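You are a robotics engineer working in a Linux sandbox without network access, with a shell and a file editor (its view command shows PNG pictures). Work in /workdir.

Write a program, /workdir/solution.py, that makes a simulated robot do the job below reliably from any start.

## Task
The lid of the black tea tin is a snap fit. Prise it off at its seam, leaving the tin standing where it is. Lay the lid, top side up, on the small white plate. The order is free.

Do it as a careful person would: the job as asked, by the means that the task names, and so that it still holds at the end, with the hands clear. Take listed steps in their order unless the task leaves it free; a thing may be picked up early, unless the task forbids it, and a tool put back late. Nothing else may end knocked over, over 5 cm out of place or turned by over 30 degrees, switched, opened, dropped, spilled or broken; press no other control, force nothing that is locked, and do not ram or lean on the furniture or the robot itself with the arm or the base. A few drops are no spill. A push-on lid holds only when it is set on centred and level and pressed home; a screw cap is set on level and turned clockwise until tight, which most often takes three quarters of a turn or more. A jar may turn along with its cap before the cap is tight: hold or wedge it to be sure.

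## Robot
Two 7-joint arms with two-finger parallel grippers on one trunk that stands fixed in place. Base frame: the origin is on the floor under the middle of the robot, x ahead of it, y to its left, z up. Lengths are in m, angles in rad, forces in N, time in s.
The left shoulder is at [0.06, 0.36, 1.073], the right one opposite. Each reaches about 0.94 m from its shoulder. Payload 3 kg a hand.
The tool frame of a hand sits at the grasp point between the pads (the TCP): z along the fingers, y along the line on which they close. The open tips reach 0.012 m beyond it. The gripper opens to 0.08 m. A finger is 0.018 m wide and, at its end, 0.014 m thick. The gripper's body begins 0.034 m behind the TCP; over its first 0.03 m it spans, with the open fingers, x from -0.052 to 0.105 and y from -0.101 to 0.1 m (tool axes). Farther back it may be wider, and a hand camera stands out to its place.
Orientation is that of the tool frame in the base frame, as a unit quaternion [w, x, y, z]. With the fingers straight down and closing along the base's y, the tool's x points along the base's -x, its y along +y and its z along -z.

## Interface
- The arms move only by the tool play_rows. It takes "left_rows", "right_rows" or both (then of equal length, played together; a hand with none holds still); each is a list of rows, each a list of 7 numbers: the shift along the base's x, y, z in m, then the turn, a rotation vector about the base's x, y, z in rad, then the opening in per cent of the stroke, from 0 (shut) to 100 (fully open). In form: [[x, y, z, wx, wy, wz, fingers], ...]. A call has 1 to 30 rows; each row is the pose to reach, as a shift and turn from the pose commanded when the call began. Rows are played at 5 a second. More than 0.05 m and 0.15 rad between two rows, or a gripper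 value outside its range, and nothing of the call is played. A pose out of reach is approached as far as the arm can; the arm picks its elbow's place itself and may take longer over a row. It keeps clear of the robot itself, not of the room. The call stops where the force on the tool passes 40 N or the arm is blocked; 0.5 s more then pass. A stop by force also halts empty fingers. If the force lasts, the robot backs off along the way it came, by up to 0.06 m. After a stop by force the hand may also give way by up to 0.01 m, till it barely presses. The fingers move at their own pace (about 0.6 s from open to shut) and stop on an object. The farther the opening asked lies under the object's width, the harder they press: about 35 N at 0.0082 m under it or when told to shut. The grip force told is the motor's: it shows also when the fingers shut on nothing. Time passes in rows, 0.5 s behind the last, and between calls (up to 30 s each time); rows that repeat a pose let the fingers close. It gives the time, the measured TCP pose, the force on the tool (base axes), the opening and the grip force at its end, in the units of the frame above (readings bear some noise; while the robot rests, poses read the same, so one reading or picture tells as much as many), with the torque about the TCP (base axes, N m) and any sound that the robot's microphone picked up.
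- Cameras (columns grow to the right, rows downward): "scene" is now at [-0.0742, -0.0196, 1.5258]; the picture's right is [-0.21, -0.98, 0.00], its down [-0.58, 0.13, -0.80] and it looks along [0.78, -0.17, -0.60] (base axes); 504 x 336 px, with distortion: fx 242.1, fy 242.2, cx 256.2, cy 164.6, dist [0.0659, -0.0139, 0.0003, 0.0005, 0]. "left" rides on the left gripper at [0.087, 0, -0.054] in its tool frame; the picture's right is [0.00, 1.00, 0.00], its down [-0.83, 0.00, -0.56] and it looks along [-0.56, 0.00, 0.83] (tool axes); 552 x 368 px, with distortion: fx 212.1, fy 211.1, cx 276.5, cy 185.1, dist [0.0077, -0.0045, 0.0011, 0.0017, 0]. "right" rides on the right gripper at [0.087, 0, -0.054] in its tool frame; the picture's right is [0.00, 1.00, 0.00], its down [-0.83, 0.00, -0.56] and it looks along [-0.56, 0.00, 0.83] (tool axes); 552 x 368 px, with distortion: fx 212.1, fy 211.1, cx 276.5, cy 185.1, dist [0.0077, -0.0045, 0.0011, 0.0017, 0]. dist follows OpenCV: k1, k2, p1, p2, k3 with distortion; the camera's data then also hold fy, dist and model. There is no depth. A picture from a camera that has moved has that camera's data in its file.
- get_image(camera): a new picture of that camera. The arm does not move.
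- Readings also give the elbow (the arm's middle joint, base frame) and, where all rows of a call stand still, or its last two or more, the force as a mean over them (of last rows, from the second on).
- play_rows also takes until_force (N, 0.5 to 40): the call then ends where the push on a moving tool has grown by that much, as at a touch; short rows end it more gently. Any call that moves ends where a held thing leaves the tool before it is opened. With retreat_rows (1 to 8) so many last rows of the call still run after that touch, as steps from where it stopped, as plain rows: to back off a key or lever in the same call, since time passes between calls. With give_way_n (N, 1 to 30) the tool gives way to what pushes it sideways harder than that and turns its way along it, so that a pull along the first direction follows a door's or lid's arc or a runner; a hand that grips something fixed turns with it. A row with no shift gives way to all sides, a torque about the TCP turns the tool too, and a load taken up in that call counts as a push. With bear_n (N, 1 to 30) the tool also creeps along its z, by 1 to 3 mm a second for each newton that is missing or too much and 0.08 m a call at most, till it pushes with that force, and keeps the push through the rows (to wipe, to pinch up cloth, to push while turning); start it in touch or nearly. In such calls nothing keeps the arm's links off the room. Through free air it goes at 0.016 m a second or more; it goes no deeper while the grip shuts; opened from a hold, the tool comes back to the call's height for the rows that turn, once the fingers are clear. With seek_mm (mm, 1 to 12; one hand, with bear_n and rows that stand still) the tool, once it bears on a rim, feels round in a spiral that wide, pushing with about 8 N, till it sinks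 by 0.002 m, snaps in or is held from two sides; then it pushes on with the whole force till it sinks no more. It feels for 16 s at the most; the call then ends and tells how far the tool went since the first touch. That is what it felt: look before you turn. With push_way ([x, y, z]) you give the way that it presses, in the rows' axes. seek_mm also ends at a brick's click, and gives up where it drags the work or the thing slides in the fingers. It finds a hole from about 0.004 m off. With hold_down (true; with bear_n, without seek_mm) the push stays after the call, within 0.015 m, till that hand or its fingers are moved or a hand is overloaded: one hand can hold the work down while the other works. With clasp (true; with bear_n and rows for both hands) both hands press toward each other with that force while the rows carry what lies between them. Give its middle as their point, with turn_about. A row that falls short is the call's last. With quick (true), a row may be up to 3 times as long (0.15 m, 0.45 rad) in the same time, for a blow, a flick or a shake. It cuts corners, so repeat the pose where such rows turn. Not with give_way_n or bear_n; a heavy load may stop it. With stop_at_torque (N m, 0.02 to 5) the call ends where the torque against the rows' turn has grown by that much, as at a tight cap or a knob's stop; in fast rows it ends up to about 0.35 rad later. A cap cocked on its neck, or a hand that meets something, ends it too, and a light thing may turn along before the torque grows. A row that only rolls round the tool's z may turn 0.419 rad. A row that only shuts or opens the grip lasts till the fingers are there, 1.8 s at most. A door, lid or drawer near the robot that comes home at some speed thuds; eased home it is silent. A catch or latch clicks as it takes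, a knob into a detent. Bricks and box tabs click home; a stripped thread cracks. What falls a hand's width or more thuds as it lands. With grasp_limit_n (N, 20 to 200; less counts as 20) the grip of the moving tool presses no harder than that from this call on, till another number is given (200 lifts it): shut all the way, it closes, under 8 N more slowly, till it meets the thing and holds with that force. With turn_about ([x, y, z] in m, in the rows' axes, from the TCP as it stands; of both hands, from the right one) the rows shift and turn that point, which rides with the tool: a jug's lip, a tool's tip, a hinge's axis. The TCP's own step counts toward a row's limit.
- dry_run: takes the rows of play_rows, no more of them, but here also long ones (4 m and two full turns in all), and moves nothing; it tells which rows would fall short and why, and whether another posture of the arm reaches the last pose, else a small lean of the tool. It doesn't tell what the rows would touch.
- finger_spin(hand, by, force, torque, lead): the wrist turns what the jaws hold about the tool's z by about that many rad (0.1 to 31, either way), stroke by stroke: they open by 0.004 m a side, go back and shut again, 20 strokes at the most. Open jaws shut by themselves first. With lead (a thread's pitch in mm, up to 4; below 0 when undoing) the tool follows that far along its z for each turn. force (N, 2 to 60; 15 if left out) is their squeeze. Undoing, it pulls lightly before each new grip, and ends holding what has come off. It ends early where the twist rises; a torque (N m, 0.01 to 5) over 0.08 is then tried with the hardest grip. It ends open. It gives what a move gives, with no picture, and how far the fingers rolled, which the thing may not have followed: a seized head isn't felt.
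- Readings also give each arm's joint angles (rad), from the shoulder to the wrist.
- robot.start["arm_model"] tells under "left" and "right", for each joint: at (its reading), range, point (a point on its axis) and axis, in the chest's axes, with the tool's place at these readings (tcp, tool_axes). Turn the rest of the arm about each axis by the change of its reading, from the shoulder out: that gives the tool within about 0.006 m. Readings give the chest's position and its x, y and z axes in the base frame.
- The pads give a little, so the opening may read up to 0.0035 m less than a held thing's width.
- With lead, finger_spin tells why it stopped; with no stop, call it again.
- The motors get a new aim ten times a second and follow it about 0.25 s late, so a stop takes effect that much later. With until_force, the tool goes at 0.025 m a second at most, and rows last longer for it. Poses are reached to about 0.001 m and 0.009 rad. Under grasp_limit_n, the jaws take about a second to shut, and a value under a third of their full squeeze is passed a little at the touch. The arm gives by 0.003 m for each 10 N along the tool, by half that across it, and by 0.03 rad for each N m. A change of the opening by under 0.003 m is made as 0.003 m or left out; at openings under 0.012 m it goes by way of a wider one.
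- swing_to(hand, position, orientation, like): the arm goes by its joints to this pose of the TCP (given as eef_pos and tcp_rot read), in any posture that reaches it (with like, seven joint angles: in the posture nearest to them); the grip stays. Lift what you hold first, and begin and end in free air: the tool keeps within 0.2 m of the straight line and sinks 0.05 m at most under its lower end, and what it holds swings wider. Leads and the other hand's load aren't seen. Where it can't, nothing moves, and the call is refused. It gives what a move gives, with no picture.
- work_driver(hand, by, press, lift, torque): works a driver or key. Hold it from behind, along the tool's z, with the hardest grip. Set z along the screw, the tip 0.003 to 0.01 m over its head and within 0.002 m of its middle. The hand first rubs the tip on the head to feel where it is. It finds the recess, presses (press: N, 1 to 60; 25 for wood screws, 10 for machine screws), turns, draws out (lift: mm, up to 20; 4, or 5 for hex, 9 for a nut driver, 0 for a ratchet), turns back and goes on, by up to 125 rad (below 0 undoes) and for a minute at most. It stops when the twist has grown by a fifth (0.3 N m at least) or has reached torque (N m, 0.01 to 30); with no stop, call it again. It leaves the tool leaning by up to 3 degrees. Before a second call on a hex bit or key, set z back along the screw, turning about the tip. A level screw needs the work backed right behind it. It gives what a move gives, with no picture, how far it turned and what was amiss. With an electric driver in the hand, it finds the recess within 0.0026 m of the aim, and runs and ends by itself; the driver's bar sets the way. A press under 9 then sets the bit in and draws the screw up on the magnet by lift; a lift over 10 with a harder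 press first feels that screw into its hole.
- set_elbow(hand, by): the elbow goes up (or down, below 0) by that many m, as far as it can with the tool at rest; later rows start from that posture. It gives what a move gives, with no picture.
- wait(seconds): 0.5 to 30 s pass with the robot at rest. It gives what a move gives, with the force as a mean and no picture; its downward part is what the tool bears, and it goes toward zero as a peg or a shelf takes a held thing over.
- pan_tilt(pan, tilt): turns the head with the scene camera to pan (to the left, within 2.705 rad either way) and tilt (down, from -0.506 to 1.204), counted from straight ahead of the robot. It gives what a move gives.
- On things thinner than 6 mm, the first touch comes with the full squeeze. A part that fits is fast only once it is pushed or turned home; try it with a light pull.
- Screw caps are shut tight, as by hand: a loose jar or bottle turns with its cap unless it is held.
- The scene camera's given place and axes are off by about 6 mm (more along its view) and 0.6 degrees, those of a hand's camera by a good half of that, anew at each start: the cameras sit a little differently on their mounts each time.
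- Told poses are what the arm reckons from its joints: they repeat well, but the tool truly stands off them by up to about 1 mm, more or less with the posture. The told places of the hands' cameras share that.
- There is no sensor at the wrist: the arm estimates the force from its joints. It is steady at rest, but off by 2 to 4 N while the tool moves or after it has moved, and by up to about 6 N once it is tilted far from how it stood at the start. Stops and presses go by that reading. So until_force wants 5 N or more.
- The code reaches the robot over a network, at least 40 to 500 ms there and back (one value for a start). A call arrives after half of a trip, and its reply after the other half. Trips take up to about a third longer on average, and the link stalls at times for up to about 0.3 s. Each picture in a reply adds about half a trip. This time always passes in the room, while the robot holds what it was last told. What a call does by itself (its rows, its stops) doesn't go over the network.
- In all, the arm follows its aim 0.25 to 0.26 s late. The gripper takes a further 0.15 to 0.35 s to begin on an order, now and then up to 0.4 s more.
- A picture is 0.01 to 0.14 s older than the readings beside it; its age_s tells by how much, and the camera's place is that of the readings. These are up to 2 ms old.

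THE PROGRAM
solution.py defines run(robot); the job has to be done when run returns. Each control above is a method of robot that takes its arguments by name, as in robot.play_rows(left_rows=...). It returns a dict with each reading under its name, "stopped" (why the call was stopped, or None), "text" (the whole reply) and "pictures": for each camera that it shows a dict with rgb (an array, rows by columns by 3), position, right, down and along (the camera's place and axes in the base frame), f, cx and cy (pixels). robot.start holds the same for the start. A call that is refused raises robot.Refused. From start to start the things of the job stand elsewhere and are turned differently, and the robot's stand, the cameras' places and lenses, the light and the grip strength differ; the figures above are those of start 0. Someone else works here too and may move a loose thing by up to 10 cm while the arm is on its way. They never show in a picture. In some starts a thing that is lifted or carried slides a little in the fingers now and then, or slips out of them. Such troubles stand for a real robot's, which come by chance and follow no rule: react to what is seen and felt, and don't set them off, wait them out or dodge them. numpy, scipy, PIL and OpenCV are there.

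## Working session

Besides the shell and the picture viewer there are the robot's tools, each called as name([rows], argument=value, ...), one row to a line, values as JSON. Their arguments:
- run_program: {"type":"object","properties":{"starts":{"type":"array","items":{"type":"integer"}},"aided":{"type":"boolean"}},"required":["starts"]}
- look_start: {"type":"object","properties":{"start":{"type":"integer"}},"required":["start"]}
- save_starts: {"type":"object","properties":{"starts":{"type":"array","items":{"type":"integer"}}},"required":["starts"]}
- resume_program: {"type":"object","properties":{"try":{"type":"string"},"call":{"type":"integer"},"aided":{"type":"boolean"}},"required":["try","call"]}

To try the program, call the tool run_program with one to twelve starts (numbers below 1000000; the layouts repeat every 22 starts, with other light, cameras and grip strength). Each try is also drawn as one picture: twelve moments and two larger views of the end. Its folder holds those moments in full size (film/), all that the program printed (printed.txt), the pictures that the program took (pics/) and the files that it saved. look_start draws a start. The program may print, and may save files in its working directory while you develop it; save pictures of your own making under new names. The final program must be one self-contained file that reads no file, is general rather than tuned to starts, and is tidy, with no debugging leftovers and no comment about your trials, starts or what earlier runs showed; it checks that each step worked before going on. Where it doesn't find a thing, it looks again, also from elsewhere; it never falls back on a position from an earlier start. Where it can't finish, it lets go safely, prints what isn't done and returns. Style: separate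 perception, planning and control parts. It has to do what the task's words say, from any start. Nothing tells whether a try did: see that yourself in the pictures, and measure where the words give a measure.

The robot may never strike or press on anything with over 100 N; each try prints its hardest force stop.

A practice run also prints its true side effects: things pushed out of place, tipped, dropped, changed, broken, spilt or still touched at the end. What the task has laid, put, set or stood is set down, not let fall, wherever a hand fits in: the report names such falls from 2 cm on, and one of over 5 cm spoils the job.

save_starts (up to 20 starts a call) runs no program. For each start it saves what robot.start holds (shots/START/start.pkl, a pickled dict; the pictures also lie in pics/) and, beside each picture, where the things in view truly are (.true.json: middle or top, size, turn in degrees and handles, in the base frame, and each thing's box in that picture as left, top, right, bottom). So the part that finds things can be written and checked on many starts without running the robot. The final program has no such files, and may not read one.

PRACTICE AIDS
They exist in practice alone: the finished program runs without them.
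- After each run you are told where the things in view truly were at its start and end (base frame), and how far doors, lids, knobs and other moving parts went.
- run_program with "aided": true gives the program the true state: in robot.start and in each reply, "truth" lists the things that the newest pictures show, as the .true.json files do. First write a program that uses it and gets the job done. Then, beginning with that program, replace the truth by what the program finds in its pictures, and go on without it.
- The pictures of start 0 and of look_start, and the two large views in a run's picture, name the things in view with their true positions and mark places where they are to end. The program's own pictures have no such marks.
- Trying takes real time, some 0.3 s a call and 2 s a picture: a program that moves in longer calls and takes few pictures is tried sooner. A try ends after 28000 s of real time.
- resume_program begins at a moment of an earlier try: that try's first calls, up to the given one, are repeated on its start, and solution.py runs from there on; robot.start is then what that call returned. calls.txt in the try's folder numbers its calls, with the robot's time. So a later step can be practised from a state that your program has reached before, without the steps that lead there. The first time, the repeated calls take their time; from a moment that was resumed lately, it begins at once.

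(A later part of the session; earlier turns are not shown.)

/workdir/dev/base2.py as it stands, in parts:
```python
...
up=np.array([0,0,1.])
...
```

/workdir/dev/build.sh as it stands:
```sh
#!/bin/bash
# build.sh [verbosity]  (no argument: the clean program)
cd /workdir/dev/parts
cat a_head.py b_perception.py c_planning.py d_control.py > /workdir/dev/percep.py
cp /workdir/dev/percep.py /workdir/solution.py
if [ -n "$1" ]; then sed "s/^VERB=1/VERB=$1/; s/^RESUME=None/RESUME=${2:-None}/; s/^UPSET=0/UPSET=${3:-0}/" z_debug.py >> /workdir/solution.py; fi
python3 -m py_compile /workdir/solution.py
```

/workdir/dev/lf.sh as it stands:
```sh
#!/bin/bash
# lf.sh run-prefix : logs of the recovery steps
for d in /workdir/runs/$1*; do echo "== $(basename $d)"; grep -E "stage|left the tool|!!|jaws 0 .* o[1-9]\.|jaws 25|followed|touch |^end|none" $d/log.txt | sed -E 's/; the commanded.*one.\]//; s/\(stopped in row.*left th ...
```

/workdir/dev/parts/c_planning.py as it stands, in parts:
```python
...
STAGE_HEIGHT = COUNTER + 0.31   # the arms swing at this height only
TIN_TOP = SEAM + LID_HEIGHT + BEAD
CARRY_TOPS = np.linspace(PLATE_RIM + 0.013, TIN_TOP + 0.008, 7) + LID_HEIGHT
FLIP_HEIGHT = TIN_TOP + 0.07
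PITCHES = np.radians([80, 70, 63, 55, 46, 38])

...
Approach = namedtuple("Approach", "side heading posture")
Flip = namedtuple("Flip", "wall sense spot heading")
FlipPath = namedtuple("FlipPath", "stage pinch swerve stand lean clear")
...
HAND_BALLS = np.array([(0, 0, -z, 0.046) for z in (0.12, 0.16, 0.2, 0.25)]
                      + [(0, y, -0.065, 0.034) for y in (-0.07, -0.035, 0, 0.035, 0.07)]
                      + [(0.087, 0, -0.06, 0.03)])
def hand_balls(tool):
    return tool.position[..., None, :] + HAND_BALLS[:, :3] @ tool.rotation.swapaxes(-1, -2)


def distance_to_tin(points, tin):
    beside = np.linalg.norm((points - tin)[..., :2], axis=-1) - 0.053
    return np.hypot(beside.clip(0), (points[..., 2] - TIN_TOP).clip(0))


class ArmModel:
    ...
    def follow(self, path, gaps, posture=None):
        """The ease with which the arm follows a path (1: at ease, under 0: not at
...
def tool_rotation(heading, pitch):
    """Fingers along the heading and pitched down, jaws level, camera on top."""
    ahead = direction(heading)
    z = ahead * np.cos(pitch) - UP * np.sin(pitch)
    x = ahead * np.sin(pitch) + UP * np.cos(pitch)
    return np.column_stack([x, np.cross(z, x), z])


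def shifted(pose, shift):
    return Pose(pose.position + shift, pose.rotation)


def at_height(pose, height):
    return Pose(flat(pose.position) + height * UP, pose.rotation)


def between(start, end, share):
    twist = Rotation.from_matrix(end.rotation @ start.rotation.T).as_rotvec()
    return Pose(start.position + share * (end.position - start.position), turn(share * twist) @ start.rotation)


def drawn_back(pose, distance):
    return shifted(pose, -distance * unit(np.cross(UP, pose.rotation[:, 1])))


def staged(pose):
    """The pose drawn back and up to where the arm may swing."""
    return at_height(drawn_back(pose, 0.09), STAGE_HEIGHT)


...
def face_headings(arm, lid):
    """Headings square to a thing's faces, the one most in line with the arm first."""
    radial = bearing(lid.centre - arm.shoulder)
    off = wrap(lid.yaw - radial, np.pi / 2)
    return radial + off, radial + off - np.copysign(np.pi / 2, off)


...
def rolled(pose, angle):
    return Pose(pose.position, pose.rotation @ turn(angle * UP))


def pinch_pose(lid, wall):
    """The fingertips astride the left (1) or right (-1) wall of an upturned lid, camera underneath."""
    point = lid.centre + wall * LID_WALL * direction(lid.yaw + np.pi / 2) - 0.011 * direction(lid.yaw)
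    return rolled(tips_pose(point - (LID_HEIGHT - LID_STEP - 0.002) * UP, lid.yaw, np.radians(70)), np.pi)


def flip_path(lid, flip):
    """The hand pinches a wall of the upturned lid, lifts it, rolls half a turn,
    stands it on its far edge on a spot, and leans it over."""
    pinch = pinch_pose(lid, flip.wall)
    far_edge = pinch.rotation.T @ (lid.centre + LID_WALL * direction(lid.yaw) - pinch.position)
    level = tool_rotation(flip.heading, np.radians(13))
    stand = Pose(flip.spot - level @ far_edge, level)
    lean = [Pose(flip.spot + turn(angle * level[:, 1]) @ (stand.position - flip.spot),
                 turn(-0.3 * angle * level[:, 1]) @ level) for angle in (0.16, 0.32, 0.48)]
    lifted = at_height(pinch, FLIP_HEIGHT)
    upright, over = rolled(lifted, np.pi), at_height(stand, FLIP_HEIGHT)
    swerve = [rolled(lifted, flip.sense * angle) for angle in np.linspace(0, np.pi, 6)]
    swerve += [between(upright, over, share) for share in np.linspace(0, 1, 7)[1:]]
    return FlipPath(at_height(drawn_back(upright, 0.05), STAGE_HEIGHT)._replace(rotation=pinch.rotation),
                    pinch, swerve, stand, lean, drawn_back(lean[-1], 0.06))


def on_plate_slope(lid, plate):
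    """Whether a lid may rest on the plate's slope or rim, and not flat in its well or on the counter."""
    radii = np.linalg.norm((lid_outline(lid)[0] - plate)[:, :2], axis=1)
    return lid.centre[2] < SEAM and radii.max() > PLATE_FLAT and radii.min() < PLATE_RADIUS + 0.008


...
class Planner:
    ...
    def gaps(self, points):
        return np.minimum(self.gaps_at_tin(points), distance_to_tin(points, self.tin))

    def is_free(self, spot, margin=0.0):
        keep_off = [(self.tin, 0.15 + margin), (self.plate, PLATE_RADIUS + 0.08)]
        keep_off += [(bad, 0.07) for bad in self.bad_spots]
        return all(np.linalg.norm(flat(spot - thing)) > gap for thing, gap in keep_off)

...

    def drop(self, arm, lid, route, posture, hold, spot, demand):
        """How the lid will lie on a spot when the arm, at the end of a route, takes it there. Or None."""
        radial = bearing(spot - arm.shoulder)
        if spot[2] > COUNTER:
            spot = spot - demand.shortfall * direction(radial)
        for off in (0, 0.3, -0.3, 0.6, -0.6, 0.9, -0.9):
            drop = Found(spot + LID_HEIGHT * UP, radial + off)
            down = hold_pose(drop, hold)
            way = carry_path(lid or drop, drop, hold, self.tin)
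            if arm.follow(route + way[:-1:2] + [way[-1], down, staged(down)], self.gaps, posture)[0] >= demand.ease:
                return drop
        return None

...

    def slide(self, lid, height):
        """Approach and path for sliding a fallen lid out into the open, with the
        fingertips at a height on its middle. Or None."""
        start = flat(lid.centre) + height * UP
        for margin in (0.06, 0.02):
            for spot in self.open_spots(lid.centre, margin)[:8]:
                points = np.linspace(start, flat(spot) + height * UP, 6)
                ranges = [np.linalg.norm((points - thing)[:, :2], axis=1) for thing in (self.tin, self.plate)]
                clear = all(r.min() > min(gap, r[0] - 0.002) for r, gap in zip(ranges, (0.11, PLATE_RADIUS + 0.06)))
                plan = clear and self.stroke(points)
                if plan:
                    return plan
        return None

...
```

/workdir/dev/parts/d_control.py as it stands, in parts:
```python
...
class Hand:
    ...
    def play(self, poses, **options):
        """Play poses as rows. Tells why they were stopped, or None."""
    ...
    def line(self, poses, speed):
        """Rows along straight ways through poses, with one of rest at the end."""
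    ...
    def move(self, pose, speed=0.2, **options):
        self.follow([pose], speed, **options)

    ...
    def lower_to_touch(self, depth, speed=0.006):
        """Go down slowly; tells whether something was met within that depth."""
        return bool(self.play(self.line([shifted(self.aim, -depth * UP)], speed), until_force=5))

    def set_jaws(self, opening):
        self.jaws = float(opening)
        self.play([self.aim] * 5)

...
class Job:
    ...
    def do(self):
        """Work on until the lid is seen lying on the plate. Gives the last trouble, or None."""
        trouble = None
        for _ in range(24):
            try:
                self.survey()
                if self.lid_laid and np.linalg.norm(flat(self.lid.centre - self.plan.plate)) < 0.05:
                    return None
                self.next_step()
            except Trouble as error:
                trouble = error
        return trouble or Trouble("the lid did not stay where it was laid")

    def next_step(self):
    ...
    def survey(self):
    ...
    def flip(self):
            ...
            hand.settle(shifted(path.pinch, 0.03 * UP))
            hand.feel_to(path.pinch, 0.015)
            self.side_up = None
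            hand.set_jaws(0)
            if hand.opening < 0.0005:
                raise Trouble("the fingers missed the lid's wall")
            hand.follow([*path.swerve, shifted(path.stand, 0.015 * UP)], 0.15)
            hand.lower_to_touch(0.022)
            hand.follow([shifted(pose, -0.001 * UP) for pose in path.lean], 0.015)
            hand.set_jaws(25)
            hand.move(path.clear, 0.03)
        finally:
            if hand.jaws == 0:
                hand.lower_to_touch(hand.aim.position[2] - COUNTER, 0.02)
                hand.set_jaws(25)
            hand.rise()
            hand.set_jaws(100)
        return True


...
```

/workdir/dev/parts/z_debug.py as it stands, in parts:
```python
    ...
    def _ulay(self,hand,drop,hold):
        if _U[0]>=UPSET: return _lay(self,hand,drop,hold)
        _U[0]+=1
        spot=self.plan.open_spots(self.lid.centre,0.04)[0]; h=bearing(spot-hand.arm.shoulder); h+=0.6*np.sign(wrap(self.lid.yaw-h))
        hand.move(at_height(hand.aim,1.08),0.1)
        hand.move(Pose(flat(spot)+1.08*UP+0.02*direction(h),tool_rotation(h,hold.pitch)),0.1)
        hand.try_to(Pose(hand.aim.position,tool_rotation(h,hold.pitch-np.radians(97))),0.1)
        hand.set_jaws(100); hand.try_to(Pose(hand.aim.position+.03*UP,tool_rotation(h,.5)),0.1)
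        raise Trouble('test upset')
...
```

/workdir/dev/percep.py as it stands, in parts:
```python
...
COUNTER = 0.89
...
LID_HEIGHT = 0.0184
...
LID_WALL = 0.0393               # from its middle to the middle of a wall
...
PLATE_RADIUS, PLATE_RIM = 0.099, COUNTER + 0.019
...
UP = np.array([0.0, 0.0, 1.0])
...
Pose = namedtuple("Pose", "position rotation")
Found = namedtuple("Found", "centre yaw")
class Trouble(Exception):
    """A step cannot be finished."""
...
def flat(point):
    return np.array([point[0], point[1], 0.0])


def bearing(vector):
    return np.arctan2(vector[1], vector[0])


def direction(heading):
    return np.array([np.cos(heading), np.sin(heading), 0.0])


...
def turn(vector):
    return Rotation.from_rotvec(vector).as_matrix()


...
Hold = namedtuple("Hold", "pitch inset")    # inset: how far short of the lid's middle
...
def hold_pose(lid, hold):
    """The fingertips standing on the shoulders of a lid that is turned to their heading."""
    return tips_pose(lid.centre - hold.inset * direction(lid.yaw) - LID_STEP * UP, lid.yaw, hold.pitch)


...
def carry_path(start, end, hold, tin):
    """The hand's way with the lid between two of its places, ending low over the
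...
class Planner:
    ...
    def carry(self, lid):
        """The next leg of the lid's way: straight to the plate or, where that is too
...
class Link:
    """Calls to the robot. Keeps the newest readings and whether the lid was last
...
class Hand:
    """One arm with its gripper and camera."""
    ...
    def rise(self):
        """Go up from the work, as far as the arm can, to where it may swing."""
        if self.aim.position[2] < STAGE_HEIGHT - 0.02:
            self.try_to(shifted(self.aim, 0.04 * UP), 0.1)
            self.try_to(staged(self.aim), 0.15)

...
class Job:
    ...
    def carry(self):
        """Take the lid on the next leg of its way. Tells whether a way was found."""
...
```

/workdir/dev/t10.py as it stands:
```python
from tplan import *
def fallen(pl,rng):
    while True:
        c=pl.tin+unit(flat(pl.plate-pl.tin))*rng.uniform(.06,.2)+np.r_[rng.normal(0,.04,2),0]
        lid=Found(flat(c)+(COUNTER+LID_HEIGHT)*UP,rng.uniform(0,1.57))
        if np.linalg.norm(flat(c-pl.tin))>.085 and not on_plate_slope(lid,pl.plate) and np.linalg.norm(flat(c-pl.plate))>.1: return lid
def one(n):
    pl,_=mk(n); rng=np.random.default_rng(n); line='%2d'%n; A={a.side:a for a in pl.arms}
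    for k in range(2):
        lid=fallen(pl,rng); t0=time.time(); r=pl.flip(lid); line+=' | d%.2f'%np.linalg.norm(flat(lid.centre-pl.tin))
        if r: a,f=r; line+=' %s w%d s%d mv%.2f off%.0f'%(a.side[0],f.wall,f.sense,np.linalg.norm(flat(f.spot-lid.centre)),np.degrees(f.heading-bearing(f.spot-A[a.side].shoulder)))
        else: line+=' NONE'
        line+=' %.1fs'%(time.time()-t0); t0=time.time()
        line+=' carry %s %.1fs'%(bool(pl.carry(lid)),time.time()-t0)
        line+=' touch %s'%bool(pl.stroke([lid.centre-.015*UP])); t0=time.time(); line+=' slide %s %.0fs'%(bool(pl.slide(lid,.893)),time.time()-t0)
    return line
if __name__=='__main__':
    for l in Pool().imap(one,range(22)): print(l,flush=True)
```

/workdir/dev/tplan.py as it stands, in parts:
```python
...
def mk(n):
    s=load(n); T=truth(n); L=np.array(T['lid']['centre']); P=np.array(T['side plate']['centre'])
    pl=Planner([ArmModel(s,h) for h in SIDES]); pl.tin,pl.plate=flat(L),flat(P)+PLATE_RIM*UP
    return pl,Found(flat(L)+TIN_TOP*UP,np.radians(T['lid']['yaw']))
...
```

```bash
cd /workdir/dev; cat > /tmp/edit5.py <<'EOF'
p='/workdir/dev/parts/c_planning.py'
s=open(p).read()
a=s.index('def flip_path(lid, flip):'); b=s.index('def on_plate_slope')
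s=s[:a]+'''def flip_path(lid, flip):
    """The hand pinches a wall of the upturned lid, lifts it, rolls half a turn and
    stands it on its far edge. It leans the lid back, which pivots between the pads,
    and lets it down along the inner finger, so that it comes to lie on the spot."""
    pinch = pinch_pose(lid, flip.wall)
    far_edge = pinch.rotation.T @ (lid.centre + LID_WALL * direction(lid.yaw) - pinch.position)
    level = tool_rotation(flip.heading, np.radians(13))
    foot, axis = flip.spot + 0.055 * direction(flip.heading), level[:, 1]
    stand = Pose(foot - level @ far_edge, level)
    lean = [Pose(foot + turn(angle * axis) @ (stand.position - foot) - 0.001 * UP, turn(-0.3 * angle * axis) @ level)
            for angle in (0.2, 0.4, 0.6)]
    clear = Pose(drawn_back(lean[-1], 0.1).position - 0.012 * UP, turn(-0.7 * axis) @ level)
    lifted, over = at_height(pinch, flip.height), at_height(stand, flip.height)
    swerve = [rolled(lifted, flip.sense * angle) for angle in np.linspace(0, np.pi, 6)]
    swerve += [between(swerve[-1], over, share) for share in np.linspace(0, 1, 7)[1:]]
    return FlipPath(at_height(shifted(pinch, -0.05 * direction(lid.yaw)), STAGE_HEIGHT),
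                    pinch, swerve, stand, lean, clear)


'''+s[b:]
s=s.replace('"wall sense spot heading"','"wall height sense spot heading"').replace('FLIP_HEIGHT = TIN_TOP + 0.07\n','FLIP_HEIGHTS = (COUNTER + 0.09, TIN_TOP + 0.07)\n')
a=s.index('    def is_free('); b=s.index('    def drop(self')
s=s[:a]+'''    def free_spots(self, xs, ys, from_tin):
        """Places of a grid on the counter that leave the lid room."""
        keep_off = [(self.tin, from_tin), (self.plate, PLATE_RADIUS + 0.065)] + [(bad, 0.05) for bad in self.bad_spots]
        return [spot for spot in (np.array([x, y, COUNTER]) for x, y in product(xs, ys))
                if all(np.linalg.norm(flat(spot - thing)) > gap for thing, gap in keep_off)]

    def relay_spots(self):
        """Free places between the arms, the handiest first."""
        spots = self.free_spots((0.72, 0.76, 0.80), np.arange(-0.15, 0.16, 0.03), 0.15)
        return sorted(spots, key=lambda spot: np.hypot(spot[0], abs(spot[1]) + 0.3))[:4]

    def open_spots(self, near):
        """Free places for a fallen lid. First come those well off the tin, in easy reach and near by."""
        def cost(spot):
            reach = min(np.linalg.norm(flat(spot - arm.shoulder)) for arm in self.arms)
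            return (max(0, 0.2 - np.linalg.norm(flat(spot - self.tin))) + 2 * max(0, reach - 0.79)
                    + 0.25 * np.linalg.norm(flat(spot - near)))

        return sorted(self.free_spots((0.70, 0.74, 0.78, 0.82), np.arange(-0.46, 0.2, 0.04), 0.12), key=cost)

'''+s[b:]
s=s[:s.index('    def slide(self')]+'''    def can_slide(self, start, end):
        """Whether a lid on the straight way between two places runs into neither tin nor plate."""
        points = np.linspace(start, end, 20)
        for thing, gap in ((self.tin, 0.105), (self.plate, PLATE_RADIUS + 0.055)):
            ranges = np.linalg.norm((points - thing)[:, :2], axis=1)
            if ranges.min() < min(gap, ranges[0] - 0.002):
                return False
        return np.linalg.norm(flat(start - self.plate)) > PLATE_RADIUS

    def slide(self, lid, height):
        """Approach and path for sliding a fallen lid out into the open, with the
        fingertips at a height on its middle. Or None."""
        spots = [spot for spot in self.open_spots(lid.centre) if self.can_slide(lid.centre, spot)]
        ways = (np.linspace(flat(lid.centre), flat(spot), 6) + height * UP for spot in spots[:8])
        return next(filter(None, map(self.stroke, ways)), None)

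    def flip(self, lid):
        """Approach and plan for turning an upturned lid over onto a free spot. Or None."""
        grips = [(arm, Found(lid.centre, heading), wall)
                 for arm in self.arms for heading in face_headings(arm, lid) for wall in (1, -1)
                 if arm.follow([pinch_pose(Found(lid.centre, heading), wall)], self.gaps)[0] > 0.2]
        for spot, height, (arm, face, wall) in product(self.open_spots(lid.centre)[:10], FLIP_HEIGHTS, grips):
            for off, sense in ((-0.6, -1), (0.6, 1), (-0.6, 1), (0.6, -1)):
                flip = Flip(wall, height, sense, spot, bearing(spot - arm.shoulder) + off)
                path = flip_path(face, flip)
                poses = [path.pinch, *path.swerve, path.stand, path.lean[-1], path.clear, staged(path.clear)]
                if self.lid_passes(face, path) and all(self.hand_gap(pose) > 0.004 for pose in poses):
                    ease, posture = arm.follow([path.stage, *poses], self.gaps)
                    if ease > 0.2:
                        return Approach(arm.side, face.yaw, posture), flip
        return None

    def hand_gap(self, pose):
        return (self.gaps(hand_balls(pose)) - HAND_BALLS[:, 3]).min()

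    def lid_passes(self, lid, path):
        """Whether the pinched lid stays off the tin while it is turned and stood up."""
        middle = path.pinch.rotation.T @ (lid.centre - path.pinch.position)
        return all(distance_to_tin(pose.position + pose.rotation @ middle, self.tin) > 0.055
                   for pose in [*path.swerve[1:], path.stand])
'''
open(p,'w').write(s)

p='/workdir/dev/parts/d_control.py'
s=open(p).read()
s=s.replace('''            hand.follow([shifted(pose, -0.001 * UP) for pose in path.lean], 0.015)
            hand.set_jaws(25)
            hand.move(path.clear, 0.03)
        finally:
            if hand.jaws == 0:
                hand.lower_to_touch(hand.aim.position[2] - COUNTER, 0.02)
                hand.set_jaws(25)
''','''            hand.play(hand.line(path.lean, 0.015))
            hand.set_jaws(60)
            hand.move(path.clear, 0.04)
        finally:
            if hand.jaws == 0 and hand.opening > 0.0005:
                hand.lower_to_touch(hand.aim.position[2] - COUNTER, 0.02)
                hand.set_jaws(60)
''')
s=s.replace('''        trouble = None
        for _ in range(24):
            try:
                self.survey()
                if self.lid_laid and np.linalg.norm(flat(self.lid.centre - self.plan.plate)) < 0.05:
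                    return None
                self.next_step()
            except Trouble as error:
                trouble = error
        return trouble or Trouble("the lid did not stay where it was laid")
''','''        trouble, repeats = "the lid did not stay where it was laid", 0
        for _ in range(40):
            try:
                self.survey()
                if self.lid_laid and np.linalg.norm(flat(self.lid.centre - self.plan.plate)) < 0.05:
                    return None
                self.next_step()
            except Trouble as error:
                repeats = repeats + 1 if str(error) == trouble else 0
                trouble = str(error)
                if repeats == 5:
                    break
        return trouble
''')
open(p,'w').write(s)
p='/workdir/dev/parts/z_debug.py'
s=open(p).read()
s=s.replace("self.plan.open_spots(self.lid.centre,0.04)[0]","self.plan.open_spots(self.lid.centre)[0]")
open(p,'w').write(s)
EOF
python3 /tmp/edit5.py; ./build.sh 2; export OMP_NUM_THREADS=1 OPENBLAS_NUM_THREADS=1
sed -i "s/ %s w%d s%d mv/ %s h%.2f w%d s%d mv/; s/a.side\[0\],f.wall/a.side[0],f.height-COUNTER,f.wall/; /carry %s/d" t10.py; timeout 560 python3 t10.py | sed 's/True/Y/g; s/False/NO/g'
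```

```text
 0 | d0.11 NONE 0.3s touch Y slide Y 1s | d0.13 NONE 0.2s touch Y slide Y 1s
 1 | d0.09 NONE 0.2s touch Y slide Y 2s | d0.09 NONE 0.2s touch Y slide Y 2s
 2 | d0.11 NONE 0.1s touch Y slide NO 0s | d0.11 NONE 0.1s touch Y slide NO 0s
 3 | d0.09 l h0.09 w1 s1 mv0.13 off34 0.4s touch Y slide Y 2s | d0.13 l h0.19 w-1 s-1 mv0.10 off-34 1.5s touch Y slide Y 1s
 4 | d0.25 l h0.09 w1 s1 mv0.02 off34 0.4s touch Y slide Y 1s | d0.12 l h0.19 w-1 s1 mv0.09 off34 0.8s touch Y slide Y 0s
 5 | d0.16 l h0.09 w-1 s1 mv0.06 off34 0.3s touch Y slide Y 1s | d0.11 NONE 0.1s touch Y slide Y 1s
 6 | d0.16 NONE 0.1s touch Y slide Y 0s | d0.12 l h0.19 w-1 s1 mv0.30 off34 0.7s touch Y slide Y 1s
 7 | d0.13 r h0.09 w1 s-1 mv0.08 off-34 1.2s touch Y slide Y 0s | d0.12 r h0.09 w1 s-1 mv0.13 off-34 1.2s touch Y slide Y 2s
 8 | d0.14 NONE 0.1s touch Y slide Y 1s | d0.13 NONE 0.0s touch NO slide NO 3s
 9 | d0.17 l h0.19 w1 s1 mv0.23 off34 1.1s touch Y slide Y 0s | d0.15 l h0.19 w1 s1 mv0.24 off34 0.4s touch Y slide Y 0s
10 | d0.09 l h0.19 w-1 s1 mv0.11 off34 0.3s touch Y slide Y 1s | d0.10 NONE 0.1s touch Y slide Y 1s
11 | d0.13 r h0.19 w1 s-1 mv0.34 off-34 1.3s touch Y slide Y 1s | d0.11 NONE 0.2s touch Y slide Y 3s
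12 | d0.15 l h0.19 w1 s1 mv0.16 off34 1.6s touch Y slide Y 0s | d0.16 NONE 0.1s touch Y slide Y 0s
13 | d0.14 NONE 0.2s touch Y slide Y 1s | d0.10 NONE 0.1s touch Y slide Y 1s
14 | d0.14 l h0.19 w-1 s1 mv0.29 off34 0.7s touch Y slide Y 1s | d0.14 r h0.19 w1 s-1 mv0.34 off-34 0.3s touch Y slide Y 1s
15 | d0.12 NONE 0.1s touch NO slide NO 5s | d0.16 r h0.09 w1 s-1 mv0.06 off-34 0.2s touch Y slide Y 1s
16 | d0.18 NONE 0.0s touch Y slide Y 0s | d0.17 NONE 0.0s touch Y slide Y 0s
17 | d0.13 NONE 0.9s touch Y slide Y 0s | d0.09 NONE 0.2s touch Y slide NO 9s
18 | d0.14 l h0.09 w1 s1 mv0.08 off34 0.4s touch Y slide Y 0s | d0.20 NONE 2.6s touch Y slide Y 0s
19 | d0.15 l h0.09 w1 s1 mv0.08 off34 0.7s touch Y slide Y 0s | d0.12 l h0.09 w1 s1 mv0.11 off34 0.4s touch Y slide Y 1s
20 | d0.17 r h0.19 w1 s-1 mv0.13 off-34 0.3s touch Y slide Y 0s | d0.17 r h0.09 w1 s-1 mv0.13 off-34 0.2s touch Y slide Y 0s
21 | d0.11 NONE 6.7s touch Y slide Y 1s | d0.11 NONE 0.3s touch Y slide Y 2s
```

run_program(starts=[20,27,24,25,28,29,30,31,32,33,34,35], aided=true)

```text
start 20: the program ran to its end; ended at 190 s after 98 calls; force stops 0; side effects: none; picture: runs/041_start20/film.png
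truly, at the start (base frame, m): tea tin middle [0.805, -0.29, 0.946], turned 20.0 degrees; lid middle [0.805, -0.29, 0.997], turned 20.0 degrees; side plate middle [0.937, 0.215, 0.9], turned 50.0 degrees
truly, at the end (base frame, m): tea tin middle [0.805, -0.29, 0.946], turned 20.0 degrees; lid middle [0.934, 0.213, 0.905], turned -9.0 degrees; side plate middle [0.937, 0.215, 0.9], turned 50.0 degrees
truly, parts that move: pot cabinet drawer slides from 0 (shut) to 390 (open) mm: 0 at the start, 0 to 0 on the way, 0 at the end
troubles 0

start 27: the program ran to its end; ended at 236 s after 123 calls; force stops 0; side effects: none; picture: runs/041_start27/film.png
truly, at the start (base frame, m): tea tin middle [0.727, -0.117, 0.946], turned 135.0 degrees; lid middle [0.727, -0.117, 0.997], turned 135.0 degrees; side plate middle [0.789, 0.239, 0.9], turned -178.0 degrees; table spoon middle [0.706, -0.352, 0.895], turned -90.0 degrees; gas range oven dial middle [0.555, 0.447, 0.803], turned to 0.0 degrees (shut 0.0, open 260.0)
truly, at the end (base frame, m): tea tin middle [0.727, -0.117, 0.946], turned 134.0 degrees; lid middle [0.788, 0.24, 0.905], turned 171.0 degrees; side plate middle [0.789, 0.239, 0.9], turned -178.0 degrees
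truly, parts that move: gas range oven dial turns from 0 (shut) to 260 (open) degrees: 0 at the start, 0 to 0 on the way, 0 at the end; pot cabinet drawer slides from 0 (shut) to 390 (open) mm: 0 at the start, 0 to 0 on the way, 0 at the end; gas range front right knob turns from 0 (shut) to 160 (open) degrees: 0 at the start, 0 to 0 on the way, 0 at the end
troubles 2

start 24: the program ran to its end; ended at 138 s after 71 calls; force stops 0; side effects: none; picture: runs/041_start24/film.png
truly, at the start (base frame, m): tea tin middle [0.711, -0.149, 0.946], turned -57.0 degrees; lid middle [0.711, -0.149, 0.997], turned -57.0 degrees; side plate middle [0.719, 0.056, 0.9], turned -20.0 degrees; gas range oven dial middle [0.555, 0.398, 0.803], turned to 0.0 degrees (shut 0.0, open 260.0); table spoon middle [0.736, -0.402, 0.895], turned -90.0 degrees
truly, at the end (base frame, m): tea tin middle [0.711, -0.149, 0.946], turned -57.0 degrees; lid middle [0.719, 0.052, 0.905], turned 32.0 degrees; side plate middle [0.719, 0.056, 0.9], turned -20.0 degrees
truly, parts that move: gas range oven dial turns from 0 (shut) to 260 (open) degrees: 0 at the start, 0 to 0 on the way, 0 at the end; pot cabinet drawer slides from 0 (shut) to 390 (open) mm: 0 at the start, 0 to 0 on the way, 0 at the end
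troubles 0

start 25: the program ran to its end; ended at 131 s after 72 calls; force stops 0; side effects: none; picture: runs/041_start25/film.png
truly, at the start (base frame, m): tea tin middle [0.737, -0.021, 0.946], turned 20.0 degrees; lid middle [0.737, -0.021, 0.997], turned 20.0 degrees; side plate middle [0.969, 0.244, 0.9], turned -52.0 degrees; table spoon middle [0.802, -0.226, 0.895], turned -90.0 degrees
truly, at the end (base frame, m): tea tin middle [0.739, -0.021, 0.946], turned 19.0 degrees; lid middle [0.969, 0.242, 0.905], turned -7.0 degrees; side plate middle [0.969, 0.244, 0.9], turned -52.0 degrees
truly, parts that move: pot cabinet drawer slides from 0 (shut) to 390 (open) mm: 0 at the start, 0 to 0 on the way, 0 at the end
troubles 0

start 28: the program ran to its end; ended at 227 s after 126 calls; force stops 0; side effects: none; picture: runs/041_start28/film.png
truly, at the start (base frame, m): tea tin middle [0.81, -0.063, 0.946], turned 23.0 degrees; lid middle [0.81, -0.063, 0.997], turned 23.0 degrees; side plate middle [0.688, 0.249, 0.9], turned 93.0 degrees; table spoon middle [0.802, -0.196, 0.895], turned -90.0 degrees; pot cabinet drawer middle [0.762, -0.118, 0.762], slid to 0.0 (shut 0.0, open 0.39)
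truly, at the end (base frame, m): tea tin middle [0.811, -0.062, 0.946], turned 22.0 degrees; lid middle [0.685, 0.248, 0.905], turned -11.0 degrees; side plate middle [0.688, 0.249, 0.9], turned 93.0 degrees
truly, parts that move: pot cabinet drawer slides from 0 (shut) to 390 (open) mm: 0 at the start, 0 to 0 on the way, 0 at the end; gas range oven dial turns from 0 (shut) to 260 (open) degrees: 0 at the start, 0 to 0 on the way, 0 at the end; gas range front right knob turns from 0 (shut) to 160 (open) degrees: 0 at the start, 0 to 0 on the way, 0 at the end
troubles 1

start 29: the program ran to its end; ended at 124 s after 71 calls; force stops 0; side effects: none; picture: runs/041_start29/film.png
truly, at the start (base frame, m): tea tin middle [0.748, -0.297, 0.946], turned 162.0 degrees; lid middle [0.748, -0.297, 0.997], turned 162.0 degrees; side plate middle [0.674, 0.063, 0.9], turned -134.0 degrees
truly, at the end (base frame, m): tea tin middle [0.749, -0.296, 0.946], turned 161.0 degrees; lid middle [0.669, 0.062, 0.905], turned -145.0 degrees; side plate middle [0.674, 0.063, 0.9], turned -134.0 degrees
truly, parts that move: pot cabinet drawer slides from 0 (shut) to 390 (open) mm: 0 at the start, 0 to 0 on the way, 0 at the end; gas range oven dial turns from 0 (shut) to 260 (open) degrees: 0 at the start, 0 to 0 on the way, 0 at the end
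troubles 0

start 30: the program ran to its end; ended at 149 s after 75 calls; force stops 0; side effects: none; picture: runs/041_start30/film.png
truly, at the start (base frame, m): tea tin middle [0.817, -0.173, 0.946], turned -123.0 degrees; lid middle [0.817, -0.173, 0.997], turned -123.0 degrees; side plate middle [0.944, 0.137, 0.9], turned -72.0 degrees; table spoon middle [0.802, -0.304, 0.895], turned -90.0 degrees
truly, at the end (base frame, m): tea tin middle [0.817, -0.174, 0.946], turned -123.0 degrees; lid middle [0.952, 0.144, 0.905], turned -107.0 degrees; side plate middle [0.944, 0.137, 0.9], turned -72.0 degrees
truly, parts that move: pot cabinet drawer slides from 0 (shut) to 390 (open) mm: 0 at the start, 0 to 0 on the way, 0 at the end
troubles 0

start 31: the program ran to its end; ended at 107 s after 67 calls; force stops 0; side effects: none; picture: runs/041_start31/film.png
truly, at the start (base frame, m): tea tin middle [0.667, 0.093, 0.946], turned -136.0 degrees; lid middle [0.667, 0.093, 0.997], turned -136.0 degrees; side plate middle [0.954, 0.226, 0.9], turned -79.0 degrees; table spoon middle [0.852, -0.103, 0.895], turned -90.0 degrees
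truly, at the end (base frame, m): tea tin middle [0.667, 0.093, 0.946], turned -135.0 degrees; lid middle [0.952, 0.226, 0.905], turned 171.0 degrees; side plate middle [0.954, 0.226, 0.9], turned -79.0 degrees
truly, parts that move: pot cabinet drawer slides from 0 (shut) to 390 (open) mm: 0 at the start, 0 to 0 on the way, 0 at the end; gas range oven dial turns from 0 (shut) to 260 (open) degrees: 0 at the start, 0 to 0 on the way, 0 at the end
troubles 0

start 32: the program ran to its end; ended at 446 s after 189 calls; force stops 0; side effects: none; picture: runs/041_start32/film.png
truly, at the start (base frame, m): tea tin middle [0.829, -0.031, 0.946], turned 54.0 degrees; lid middle [0.829, -0.031, 0.997], turned 54.0 degrees; side plate middle [0.842, 0.275, 0.9], turned 10.0 degrees; table spoon middle [0.802, -0.174, 0.895], turned -90.0 degrees
truly, at the end (base frame, m): tea tin middle [0.829, -0.031, 0.946], turned 54.0 degrees; lid middle [0.84, 0.274, 0.905], turned 84.0 degrees; side plate middle [0.842, 0.275, 0.9], turned 11.0 degrees
truly, parts that move: pot cabinet drawer slides from 0 (shut) to 390 (open) mm: 0 at the start, 0 to 0 on the way, 0 at the end; gas range oven dial turns from 0 (shut) to 260 (open) degrees: 0 at the start, 0 to 0 on the way, 0 at the end
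troubles 1

start 33: the program ran to its end; ended at 125 s after 72 calls; force stops 0; side effects: none; picture: runs/041_start33/film.png
truly, at the start (base frame, m): tea tin middle [0.723, -0.128, 0.946], turned 149.0 degrees; lid middle [0.723, -0.128, 0.997], turned 149.0 degrees; side plate middle [0.689, 0.185, 0.9], turned -47.0 degrees; gas range oven dial middle [0.555, 0.447, 0.803], turned to 0.0 degrees (shut 0.0, open 260.0); table spoon middle [0.846, -0.352, 0.895], turned -90.0 degrees
truly, at the end (base frame, m): tea tin middle [0.723, -0.128, 0.946], turned 149.0 degrees; lid middle [0.687, 0.182, 0.905], turned 164.0 degrees; side plate middle [0.689, 0.185, 0.9], turned -47.0 degrees
truly, parts that move: gas range oven dial turns from 0 (shut) to 260 (open) degrees: 0 at the start, 0 to 0 on the way, 0 at the end; pot cabinet drawer slides from 0 (shut) to 390 (open) mm: 0 at the start, 0 to 0 on the way, 0 at the end
troubles 0

start 34: the program ran to its end; ended at 161 s after 68 calls; force stops 0; side effects: none; picture: runs/041_start34/film.png
truly, at the start (base frame, m): tea tin middle [0.677, -0.078, 0.946], turned 36.0 degrees; lid middle [0.677, -0.078, 0.997], turned 36.0 degrees; side plate middle [0.948, 0.119, 0.9], turned -134.0 degrees
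truly, at the end (base frame, m): tea tin middle [0.678, -0.077, 0.946], turned 35.0 degrees; lid middle [0.949, 0.116, 0.905], turned -15.0 degrees; side plate middle [0.948, 0.119, 0.9], turned -134.0 degrees
truly, parts that move: pot cabinet drawer slides from 0 (shut) to 390 (open) mm: 0 at the start, 0 to 0 on the way, 0 at the end
troubles 0

start 35: the program ran to its end; ended at 137 s after 70 calls; force stops 0; side effects: none; picture: runs/041_start35/film.png
truly, at the start (base frame, m): tea tin middle [0.835, -0.183, 0.946], turned 73.0 degrees; lid middle [0.835, -0.183, 0.997], turned 73.0 degrees; side plate middle [0.803, 0.12, 0.9], turned 21.0 degrees
truly, at the end (base frame, m): tea tin middle [0.835, -0.182, 0.946], turned 74.0 degrees; lid middle [0.806, 0.116, 0.905], turned 123.0 degrees; side plate middle [0.803, 0.12, 0.9], turned 21.0 degrees
truly, parts that move: pot cabinet drawer slides from 0 (shut) to 390 (open) mm: 0 at the start, 0 to 0 on the way, 0 at the end; gas range oven dial turns from 0 (shut) to 260 (open) degrees: 0 at the start, 0 to 0 on the way, 0 at the end
troubles 0
```

```bash
cd /workdir; for s in 27 28 32; do dev/lf.sh 041_start$s 40 150; done; grep -h "^end" runs/041_*/log.txt | cut -c1-45 | tr '\n' ';'
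```

```text
== 041_start27
#8 stage prise right heading 45 pitch -0 side_up top t15 lid(727 -117 988-1006 y135 t0)
#35 stage carry left heading -45 pitch 70 side_up top t59 lid(727 -117 989-1007 y135 t0)
  #55 t97 ['stopped in row 27 (left hand): the held thing left the tool lid(777 175 896-932 y163 t12)
  #55 !! Trouble ('the left hand did not get where it should (left the tool)
#64 stage feel left heading -15 pitch 80 side_up None t112 lid(777 175 896-932 y163 t12)
  #69 touch True tipz 0.9258 F [1.3 2.2 2.5] lid(777 175 896-932 y164 t12)
#78 stage nudge left heading 8 pitch 80 side_up top t145 lid(777 175 896-932 y164 t12)
  #85 !! Trouble ("the left hand did not get where it should (stopped in row 29 (left hand): the force on the tool changed by as much as was asked; th
  #85 followed z0.9231 o0.0 F [ 1.9 -0.1  1.3] lid(776 236 896-914 y179 t0) sid(789 239 890-910 y-178 t0)
#94 stage carry left heading -1 pitch 80 side_up top t183 lid(776 236 896-914 y179 t0)
  #112 touch True tipz 0.9113 F [1.2 0.6 1.4] lid(788 240 896-914 y171 t0)
end lid(788 240 896-914 y171 t0) tea(727 -117 890-1003 y134 t0)
== 041_start28
#8 stage prise left heading -67 pitch -0 side_up top t15 lid(810 -63 988-1006 y23 t0)
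#37 stage carry left heading 21 pitch 46 side_up top t61 lid(811 -62 989-1007 y21 t0)
  #56 t92 ['stopped in row 5 (left hand): the held thing left the tool lid(791 175 898-935 y16 t10)
  #56 !! Trouble ('the left hand did not get where it should (left the tool)
#65 stage feel left heading -14 pitch 80 side_up None t105 lid(794 178 888-934 y20 t14)
  #70 touch True tipz 0.9215 F [-0.1 -0.1  3. ] lid(794 178 888-934 y20 t14)
#79 stage nudge left heading -12 pitch 80 side_up top t137 lid(794 178 888-934 y20 t14)
  #84 followed z0.9265 o0.0 F [-1.8  0.5  0. ] lid(815 165 890-908 y20 t0) sid(688 249 890-910 y93 t0)
#93 stage carry left heading 20 pitch 80 side_up top t170 lid(815 165 890-908 y20 t0)
  #115 touch True tipz 0.9115 F [-0.4 -1.2  1.9] lid(685 248 896-914 y-11 t0)
end lid(685 248 896-914 y-11 t0) tea(811 -62 890-1003 y22 t0)
== 041_start32
#8 stage prise right heading 52 pitch -0 side_up top t17 lid(829 -31 988-1006 y54 t0)
#36 stage carry left heading -41 pitch 55 side_up top t71 lid(829 -31 989-1007 y53 t0)
  #56 t114 ['stopped in row 19 (left hand): the held thing left the tool lid(835 150 889-933 y74 t16)
  #56 !! Trouble ('the left hand did not get where it should (left the tool)
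#65 stage feel left heading -15 pitch 80 side_up None t133 lid(835 150 889-933 y74 t16)
  #70 touch True tipz 0.9238 F [-1.4 -0.1  2.7] lid(836 151 888-933 y75 t16)
#79 stage nudge left heading -9 pitch 80 side_up top t170 lid(836 151 889-933 y75 t16)
  #84 followed z0.9269 o0.0 F [-0.3  1.4 -0.2] lid(833 131 890-908 y74 t0) sid(842 275 890-910 y11 t0)
#93 stage slide left heading -16 pitch 80 side_up top t208 lid(833 131 890-908 y74 t0)
  #99 touch True tipz 0.9086 F [0.7 1.5 1.4] lid(833 131 890-908 y74 t0)
  #100 followed z0.9202 o0.0 F [1.2 1.9 0.1] lid(805 135 890-908 y75 t0) sid(842 275 890-910 y11 t0)
#109 stage slide left heading -17 pitch 80 side_up top t256 lid(805 135 890-908 y75 t0)
  #114 touch True tipz 0.9087 F [-0.1  0.9  0.6] lid(805 135 890-908 y75 t0)
  #115 followed z0.9205 o0.0 F [1.1 0.6 0.5] lid(788 134 890-908 y74 t0) sid(842 275 890-910 y11 t0)
#124 stage carry right heading 74 pitch 55 side_up top t305 lid(788 134 890-908 y74 t0)
  #146 touch True tipz 0.9055 F [-1.1  0.6  1.5] lid(719 119 890-908 y70 t0)
#156 stage carry left heading -19 pitch 80 side_up top t376 lid(719 119 890-908 y70 t0)
  #178 touch True tipz 0.9118 F [-0.1  0.8  1.3] lid(840 274 896-914 y84 t0)
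end lid(840 274 896-914 y84 t0) tea(829 -31 890-1003 y54 t0)
end lid(934 213 896-914 y-9 t0) tea(805 -290 ;end lid(719 52 896-914 y32 t0) tea(711 -149 8;end lid(969 242 896-914 y-7 t0) tea(739 -21 8;end lid(788 240 896-914 y171 t0) tea(727 -117;end lid(685 248 896-914 y-11 t0) tea(811 -62 ;end lid(669 62 896-914 y-145 t0) tea(749 -296;end lid(952 144 896-914 y-107 t0) tea(817 -17;end lid(952 226 896-914 y171 t0) tea(667 93 8;end lid(840 274 896-914 y84 t0) tea(829 -31 8;end lid(687 182 896-914 y164 t0) tea(723 -128;end lid(949 116 896-914 y-15 t0) tea(678 -77 ;end lid(806 116 896-914 y123 t0) tea(835 -182;
```

```bash
cd /workdir; for s in 27 28 32; do grep -E "#5[2-9] " runs/041_start$s/log.txt | grep -v '!!' | cut -c1-120,175-230; done; cat > dev/t15.py <<'EOF'
from tplan import *
pl,lid=mk(10); a,h,d=pl.carry(lid); print(a.side,np.degrees([a.heading,h.pitch,d.yaw]))
base=hold_pose(Found(LID_HEIGHT*UP,0),h).position[2]
for p in carry_path(Found(lid.centre,a.heading),d,h,pl.tin): print('r %.3f lid bottom %.3f'%(np.linalg.norm(flat(p.position-pl.plate)),p.position[2]-base),end=' | ')
EOF
cd dev; python3 t15.py
```

```text
  #52 jaws 92 left o77.0 g20 z1.0185 ez1.1 ey0.1>0.1 Fz3.4 lid(727 -117 989-1007 y135 t0)
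  #53 jaws 0 left o77.0 g28 z1.0185 ez1.1 ey0.1>0.0 Fz3.1 lid(727 -117 989-1007 y135 t0)
  #55 t97 play_rows ['stopped in row 27 (left hand): the held thing left the tool; the commanded pose is now the measure
  #56 jaws 100 left o79.6 g0 z0.9519 ez-0.3 ey0.0>-0.3 Fz0.8 lid(777 175 896-932 y163 t12)
  #53 jaws 92 left o76.9 g18 z1.0193 ez1.5 ey0.0>0.1 Fz5.3 lid(811 -62 989-1007 y21 t0)
  #54 jaws 0 left o76.6 g37 z1.0193 ez1.5 ey0.1>0.2 Fz5.3 lid(811 -62 989-1007 y21 t0)
  #56 t92 play_rows ['stopped in row 5 (left hand): the held thing left the tool; the commanded pose is now the measured
  #57 jaws 100 left o79.6 g0 z1.0460 ez0.1 ey0.0>-0.1 Fz1.1 lid(794 178 888-934 y20 t14)
  #53 jaws 92 left o77.0 g19 z1.0199 ez2.0 ey-0.1>0.1 Fz3.2 lid(829 -31 989-1007 y53 t0)
  #54 jaws 0 left o76.8 g28 z1.0199 ez2.0 ey0.1>0.1 Fz3.4 lid(829 -31 989-1007 y53 t0)
  #56 t114 play_rows ['stopped in row 19 (left hand): the held thing left the tool; the commanded pose is now the measur
  #57 jaws 100 left o80.1 g0 z0.9536 ez0.3 ey0.0>0.1 Fz0.5 lid(835 150 889-933 y74 t16)
left [-36.    63.    -6.22]
r 0.304 lid bottom 1.015 | r 0.277 lid bottom 1.015 | r 0.249 lid bottom 1.015 | r 0.221 lid bottom 1.015 | r 0.193 lid bottom 1.015 | r 0.166 lid bottom 1.015 | r 0.138 lid bottom 0.953 | r 0.110 lid bottom 0.922 | r 0.083 lid bottom 0.922 | r 0.055 lid bottom 0.922 | r 0.028 lid bottom 0.922 | r 0.004 lid bottom 0.922 | r 0.004 lid bottom 0.922 | 
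```

```bash
cd /workdir; cp solution.py /tmp/sol_keep.py; cat dev/percep.py > solution.py; cat >> solution.py <<'EOF'

def run(robot):
    link=Link(robot); hand=Hand.__new__(Hand); hand.link,hand.side=link,'left'; hand.aim,hand.jaws=hand.pose,0.
    def lid():
        return [(t['centre'],t['tilt'],t['foot_top_z']) for t in link.state['truth'] if t['name']=='lid']
    print(lid())
    hold=Hold(np.radians(55),.006); tin=np.array([.829,-.031,0])
    path=carry_path(Found(np.array([.829,-.031,1.007]),np.radians(-41)),Found(np.array([.842,.275,.914]),np.radians(-6)),hold,tin)
    rows=hand.line(path,.1); print(len(rows))
    for k in (12,15,17,19,22):
        r=hand.play(rows[last:k] if k>12 else rows[:k]); last=k; print(k,r,hand.pose.position.round(4),hand.opening,lid())
        if r: break
    hand.lower_to_touch(.03); hand.set_jaws(100); hand.rise()
EOF
```

```text
(no output)
```

resume_program(try="041_start32", call=55, aided=true)

```text
start 32: the program ran to its end; ended at 130 s after 7 calls; force stops 0; side effects: none; picture: runs/042_start32/film.png
truly, at the start (base frame, m): tea tin middle [0.829, -0.031, 0.946], turned 54.0 degrees; lid middle [0.829, -0.031, 0.997], turned 54.0 degrees; side plate middle [0.842, 0.275, 0.9], turned 10.0 degrees; table spoon middle [0.802, -0.174, 0.895], turned -90.0 degrees
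truly, at the end (base frame, m): tea tin middle [0.829, -0.031, 0.946], turned 54.0 degrees; lid middle [0.836, 0.129, 0.899], turned 63.0 degrees; side plate middle [0.842, 0.288, 0.9], turned 13.0 degrees
truly, parts that move: pot cabinet drawer slides from 0 (shut) to 390 (open) mm: 0 at the start, 0 to 0 on the way, 0 at the end; gas range oven dial turns from 0 (shut) to 260 (open) degrees: 0 at the start, 0 to 0 on the way, 0 at the end
[([0.829, -0.031, 1.011], 0, [1.002, 1.02])]
29
12 None [0.8295 0.1117 1.0452] 0.0767 [([0.834, 0.109, 1.022], 2, [1.011, 1.033])]
15 None [0.8303 0.1267 0.9902] 0.0767 [([0.835, 0.124, 0.967], 2, [0.956, 0.978])]
17 stopped in row 2 (left hand): the held thing left the tool; the commanded pose is now the measured one [0.8308 0.1388 0.9522] 0.0592 [([0.835, 0.128, 0.899], 0, [0.89, 0.908])]
```

```bash
cd /workdir; python3 - <<'EOF'
s=open('solution.py').read()
s=s.replace("    rows=hand.line(path,.1); print(len(rows))","    rows=[at_height(p,max(p.position[2],.975)) for p in hand.line(path,.1)]").replace("(12,15,17,19,22)","(12,15,17,19,22,26,29)")
open('solution.py','w').write(s)
EOF
```

```text
(no output)
```

resume_program(try="041_start32", call=55, aided=true)

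```text
start 32: the program ran to its end; ended at 135 s after 11 calls; force stops 0; side effects: none; picture: runs/043_start32/film.png
truly, at the start (base frame, m): tea tin middle [0.829, -0.031, 0.946], turned 54.0 degrees; lid middle [0.829, -0.031, 0.997], turned 54.0 degrees; side plate middle [0.842, 0.275, 0.9], turned 10.0 degrees; table spoon middle [0.802, -0.174, 0.895], turned -90.0 degrees
truly, at the end (base frame, m): tea tin middle [0.829, -0.031, 0.946], turned 54.0 degrees; lid middle [0.841, 0.275, 0.905], turned 84.0 degrees; side plate middle [0.842, 0.275, 0.9], turned 10.0 degrees
truly, parts that move: pot cabinet drawer slides from 0 (shut) to 390 (open) mm: 0 at the start, 0 to 0 on the way, 0 at the end; gas range oven dial turns from 0 (shut) to 260 (open) degrees: 0 at the start, 0 to 0 on the way, 0 at the end
[([0.829, -0.031, 1.011], 0, [1.002, 1.02])]
12 None [0.8295 0.1117 1.0452] 0.0768 [([0.834, 0.109, 1.024], 0, [1.015, 1.033])]
15 None [0.8303 0.1266 0.9896] 0.0768 [([0.834, 0.124, 0.968], 0, [0.959, 0.977])]
17 None [0.8307 0.1388 0.9749] 0.0768 [([0.835, 0.136, 0.953], 0, [0.944, 0.963])]
19 None [0.8319 0.166  0.9749] 0.0768 [([0.836, 0.164, 0.953], 0, [0.944, 0.962])]
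22 None [0.8337 0.2072 0.9749] 0.0768 [([0.838, 0.205, 0.953], 0, [0.944, 0.963])]
26 None [0.8359 0.2626 0.9753] 0.0768 [([0.841, 0.261, 0.954], 0, [0.945, 0.963])]
29 None [0.8367 0.2761 0.9753] 0.0768 [([0.841, 0.275, 0.954], 0, [0.945, 0.963])]
```

```bash
cd /workdir; sed -i 's/max(p.position\[2\],.975)/max(p.position[2],.9)/' solution.py
```

```text
(no output)
```

resume_program(try="041_start32", call=55, aided=true)

```text
start 32: the program ran to its end; ended at 133 s after 11 calls; force stops 0; side effects: none; picture: runs/044_start32/film.png
truly, at the start (base frame, m): tea tin middle [0.829, -0.031, 0.946], turned 54.0 degrees; lid middle [0.829, -0.031, 0.997], turned 54.0 degrees; side plate middle [0.842, 0.275, 0.9], turned 10.0 degrees; table spoon middle [0.802, -0.174, 0.895], turned -90.0 degrees
truly, at the end (base frame, m): tea tin middle [0.829, -0.031, 0.946], turned 54.0 degrees; lid middle [0.843, 0.275, 0.905], turned 84.0 degrees; side plate middle [0.842, 0.275, 0.9], turned 10.0 degrees
truly, parts that move: pot cabinet drawer slides from 0 (shut) to 390 (open) mm: 0 at the start, 0 to 0 on the way, 0 at the end; gas range oven dial turns from 0 (shut) to 260 (open) degrees: 0 at the start, 0 to 0 on the way, 0 at the end
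[([0.829, -0.031, 1.011], 0, [1.002, 1.02])]
12 None [0.8295 0.1117 1.0452] 0.0768 [([0.834, 0.109, 1.024], 0, [1.015, 1.033])]
15 None [0.8303 0.1266 0.9896] 0.0767 [([0.835, 0.124, 0.966], 2, [0.955, 0.977])]
17 None [0.8307 0.1391 0.9527] 0.0767 [([0.836, 0.136, 0.929], 2, [0.919, 0.94])]
19 None [0.8321 0.1664 0.9521] 0.0767 [([0.837, 0.164, 0.929], 3, [0.918, 0.939])]
22 None [0.8337 0.208  0.9525] 0.0767 [([0.839, 0.206, 0.929], 2, [0.918, 0.94])]
26 None [0.8357 0.2616 0.9523] 0.0767 [([0.841, 0.26, 0.929], 2, [0.918, 0.94])]
29 None [0.8365 0.276  0.9523] 0.0767 [([0.842, 0.275, 0.929], 2, [0.918, 0.94])]
```

resume_program(try="041_start32", call=55, aided=true)

```text
start 32: the program ran to its end; ended at 135 s after 11 calls; force stops 0; side effects: none; picture: runs/045_start32/film.png
truly, at the start (base frame, m): tea tin middle [0.829, -0.031, 0.946], turned 54.0 degrees; lid middle [0.829, -0.031, 0.997], turned 54.0 degrees; side plate middle [0.842, 0.275, 0.9], turned 10.0 degrees; table spoon middle [0.802, -0.174, 0.895], turned -90.0 degrees
truly, at the end (base frame, m): tea tin middle [0.829, -0.031, 0.946], turned 54.0 degrees; lid middle [0.841, 0.274, 0.905], turned 84.0 degrees; side plate middle [0.842, 0.275, 0.9], turned 10.0 degrees
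truly, parts that move: pot cabinet drawer slides from 0 (shut) to 390 (open) mm: 0 at the start, 0 to 0 on the way, 0 at the end; gas range oven dial turns from 0 (shut) to 260 (open) degrees: 0 at the start, 0 to 0 on the way, 0 at the end; gas range front right knob turns from 0 (shut) to 160 (open) degrees: 0 at the start, 0 to 0 on the way, 0 at the end
[([0.829, -0.031, 1.011], 0, [1.002, 1.02])]
12 None [0.8295 0.1117 1.0452] 0.0768 [([0.834, 0.109, 1.024], 0, [1.015, 1.033])]
15 None [0.8303 0.1266 0.9896] 0.0768 [([0.834, 0.124, 0.968], 0, [0.959, 0.977])]
17 None [0.8307 0.1391 0.9527] 0.0768 [([0.835, 0.137, 0.931], 0, [0.922, 0.941])]
19 None [0.8321 0.1664 0.9521] 0.0768 [([0.836, 0.164, 0.93], 0, [0.921, 0.94])]
22 None [0.8338 0.2076 0.952 ] 0.0768 [([0.838, 0.206, 0.93], 0, [0.921, 0.94])]
26 None [0.8358 0.263  0.9521] 0.0768 [([0.841, 0.262, 0.931], 0, [0.922, 0.94])]
29 None [0.8365 0.2762 0.9525] 0.0768 [([0.841, 0.275, 0.931], 0, [0.922, 0.94])]
```

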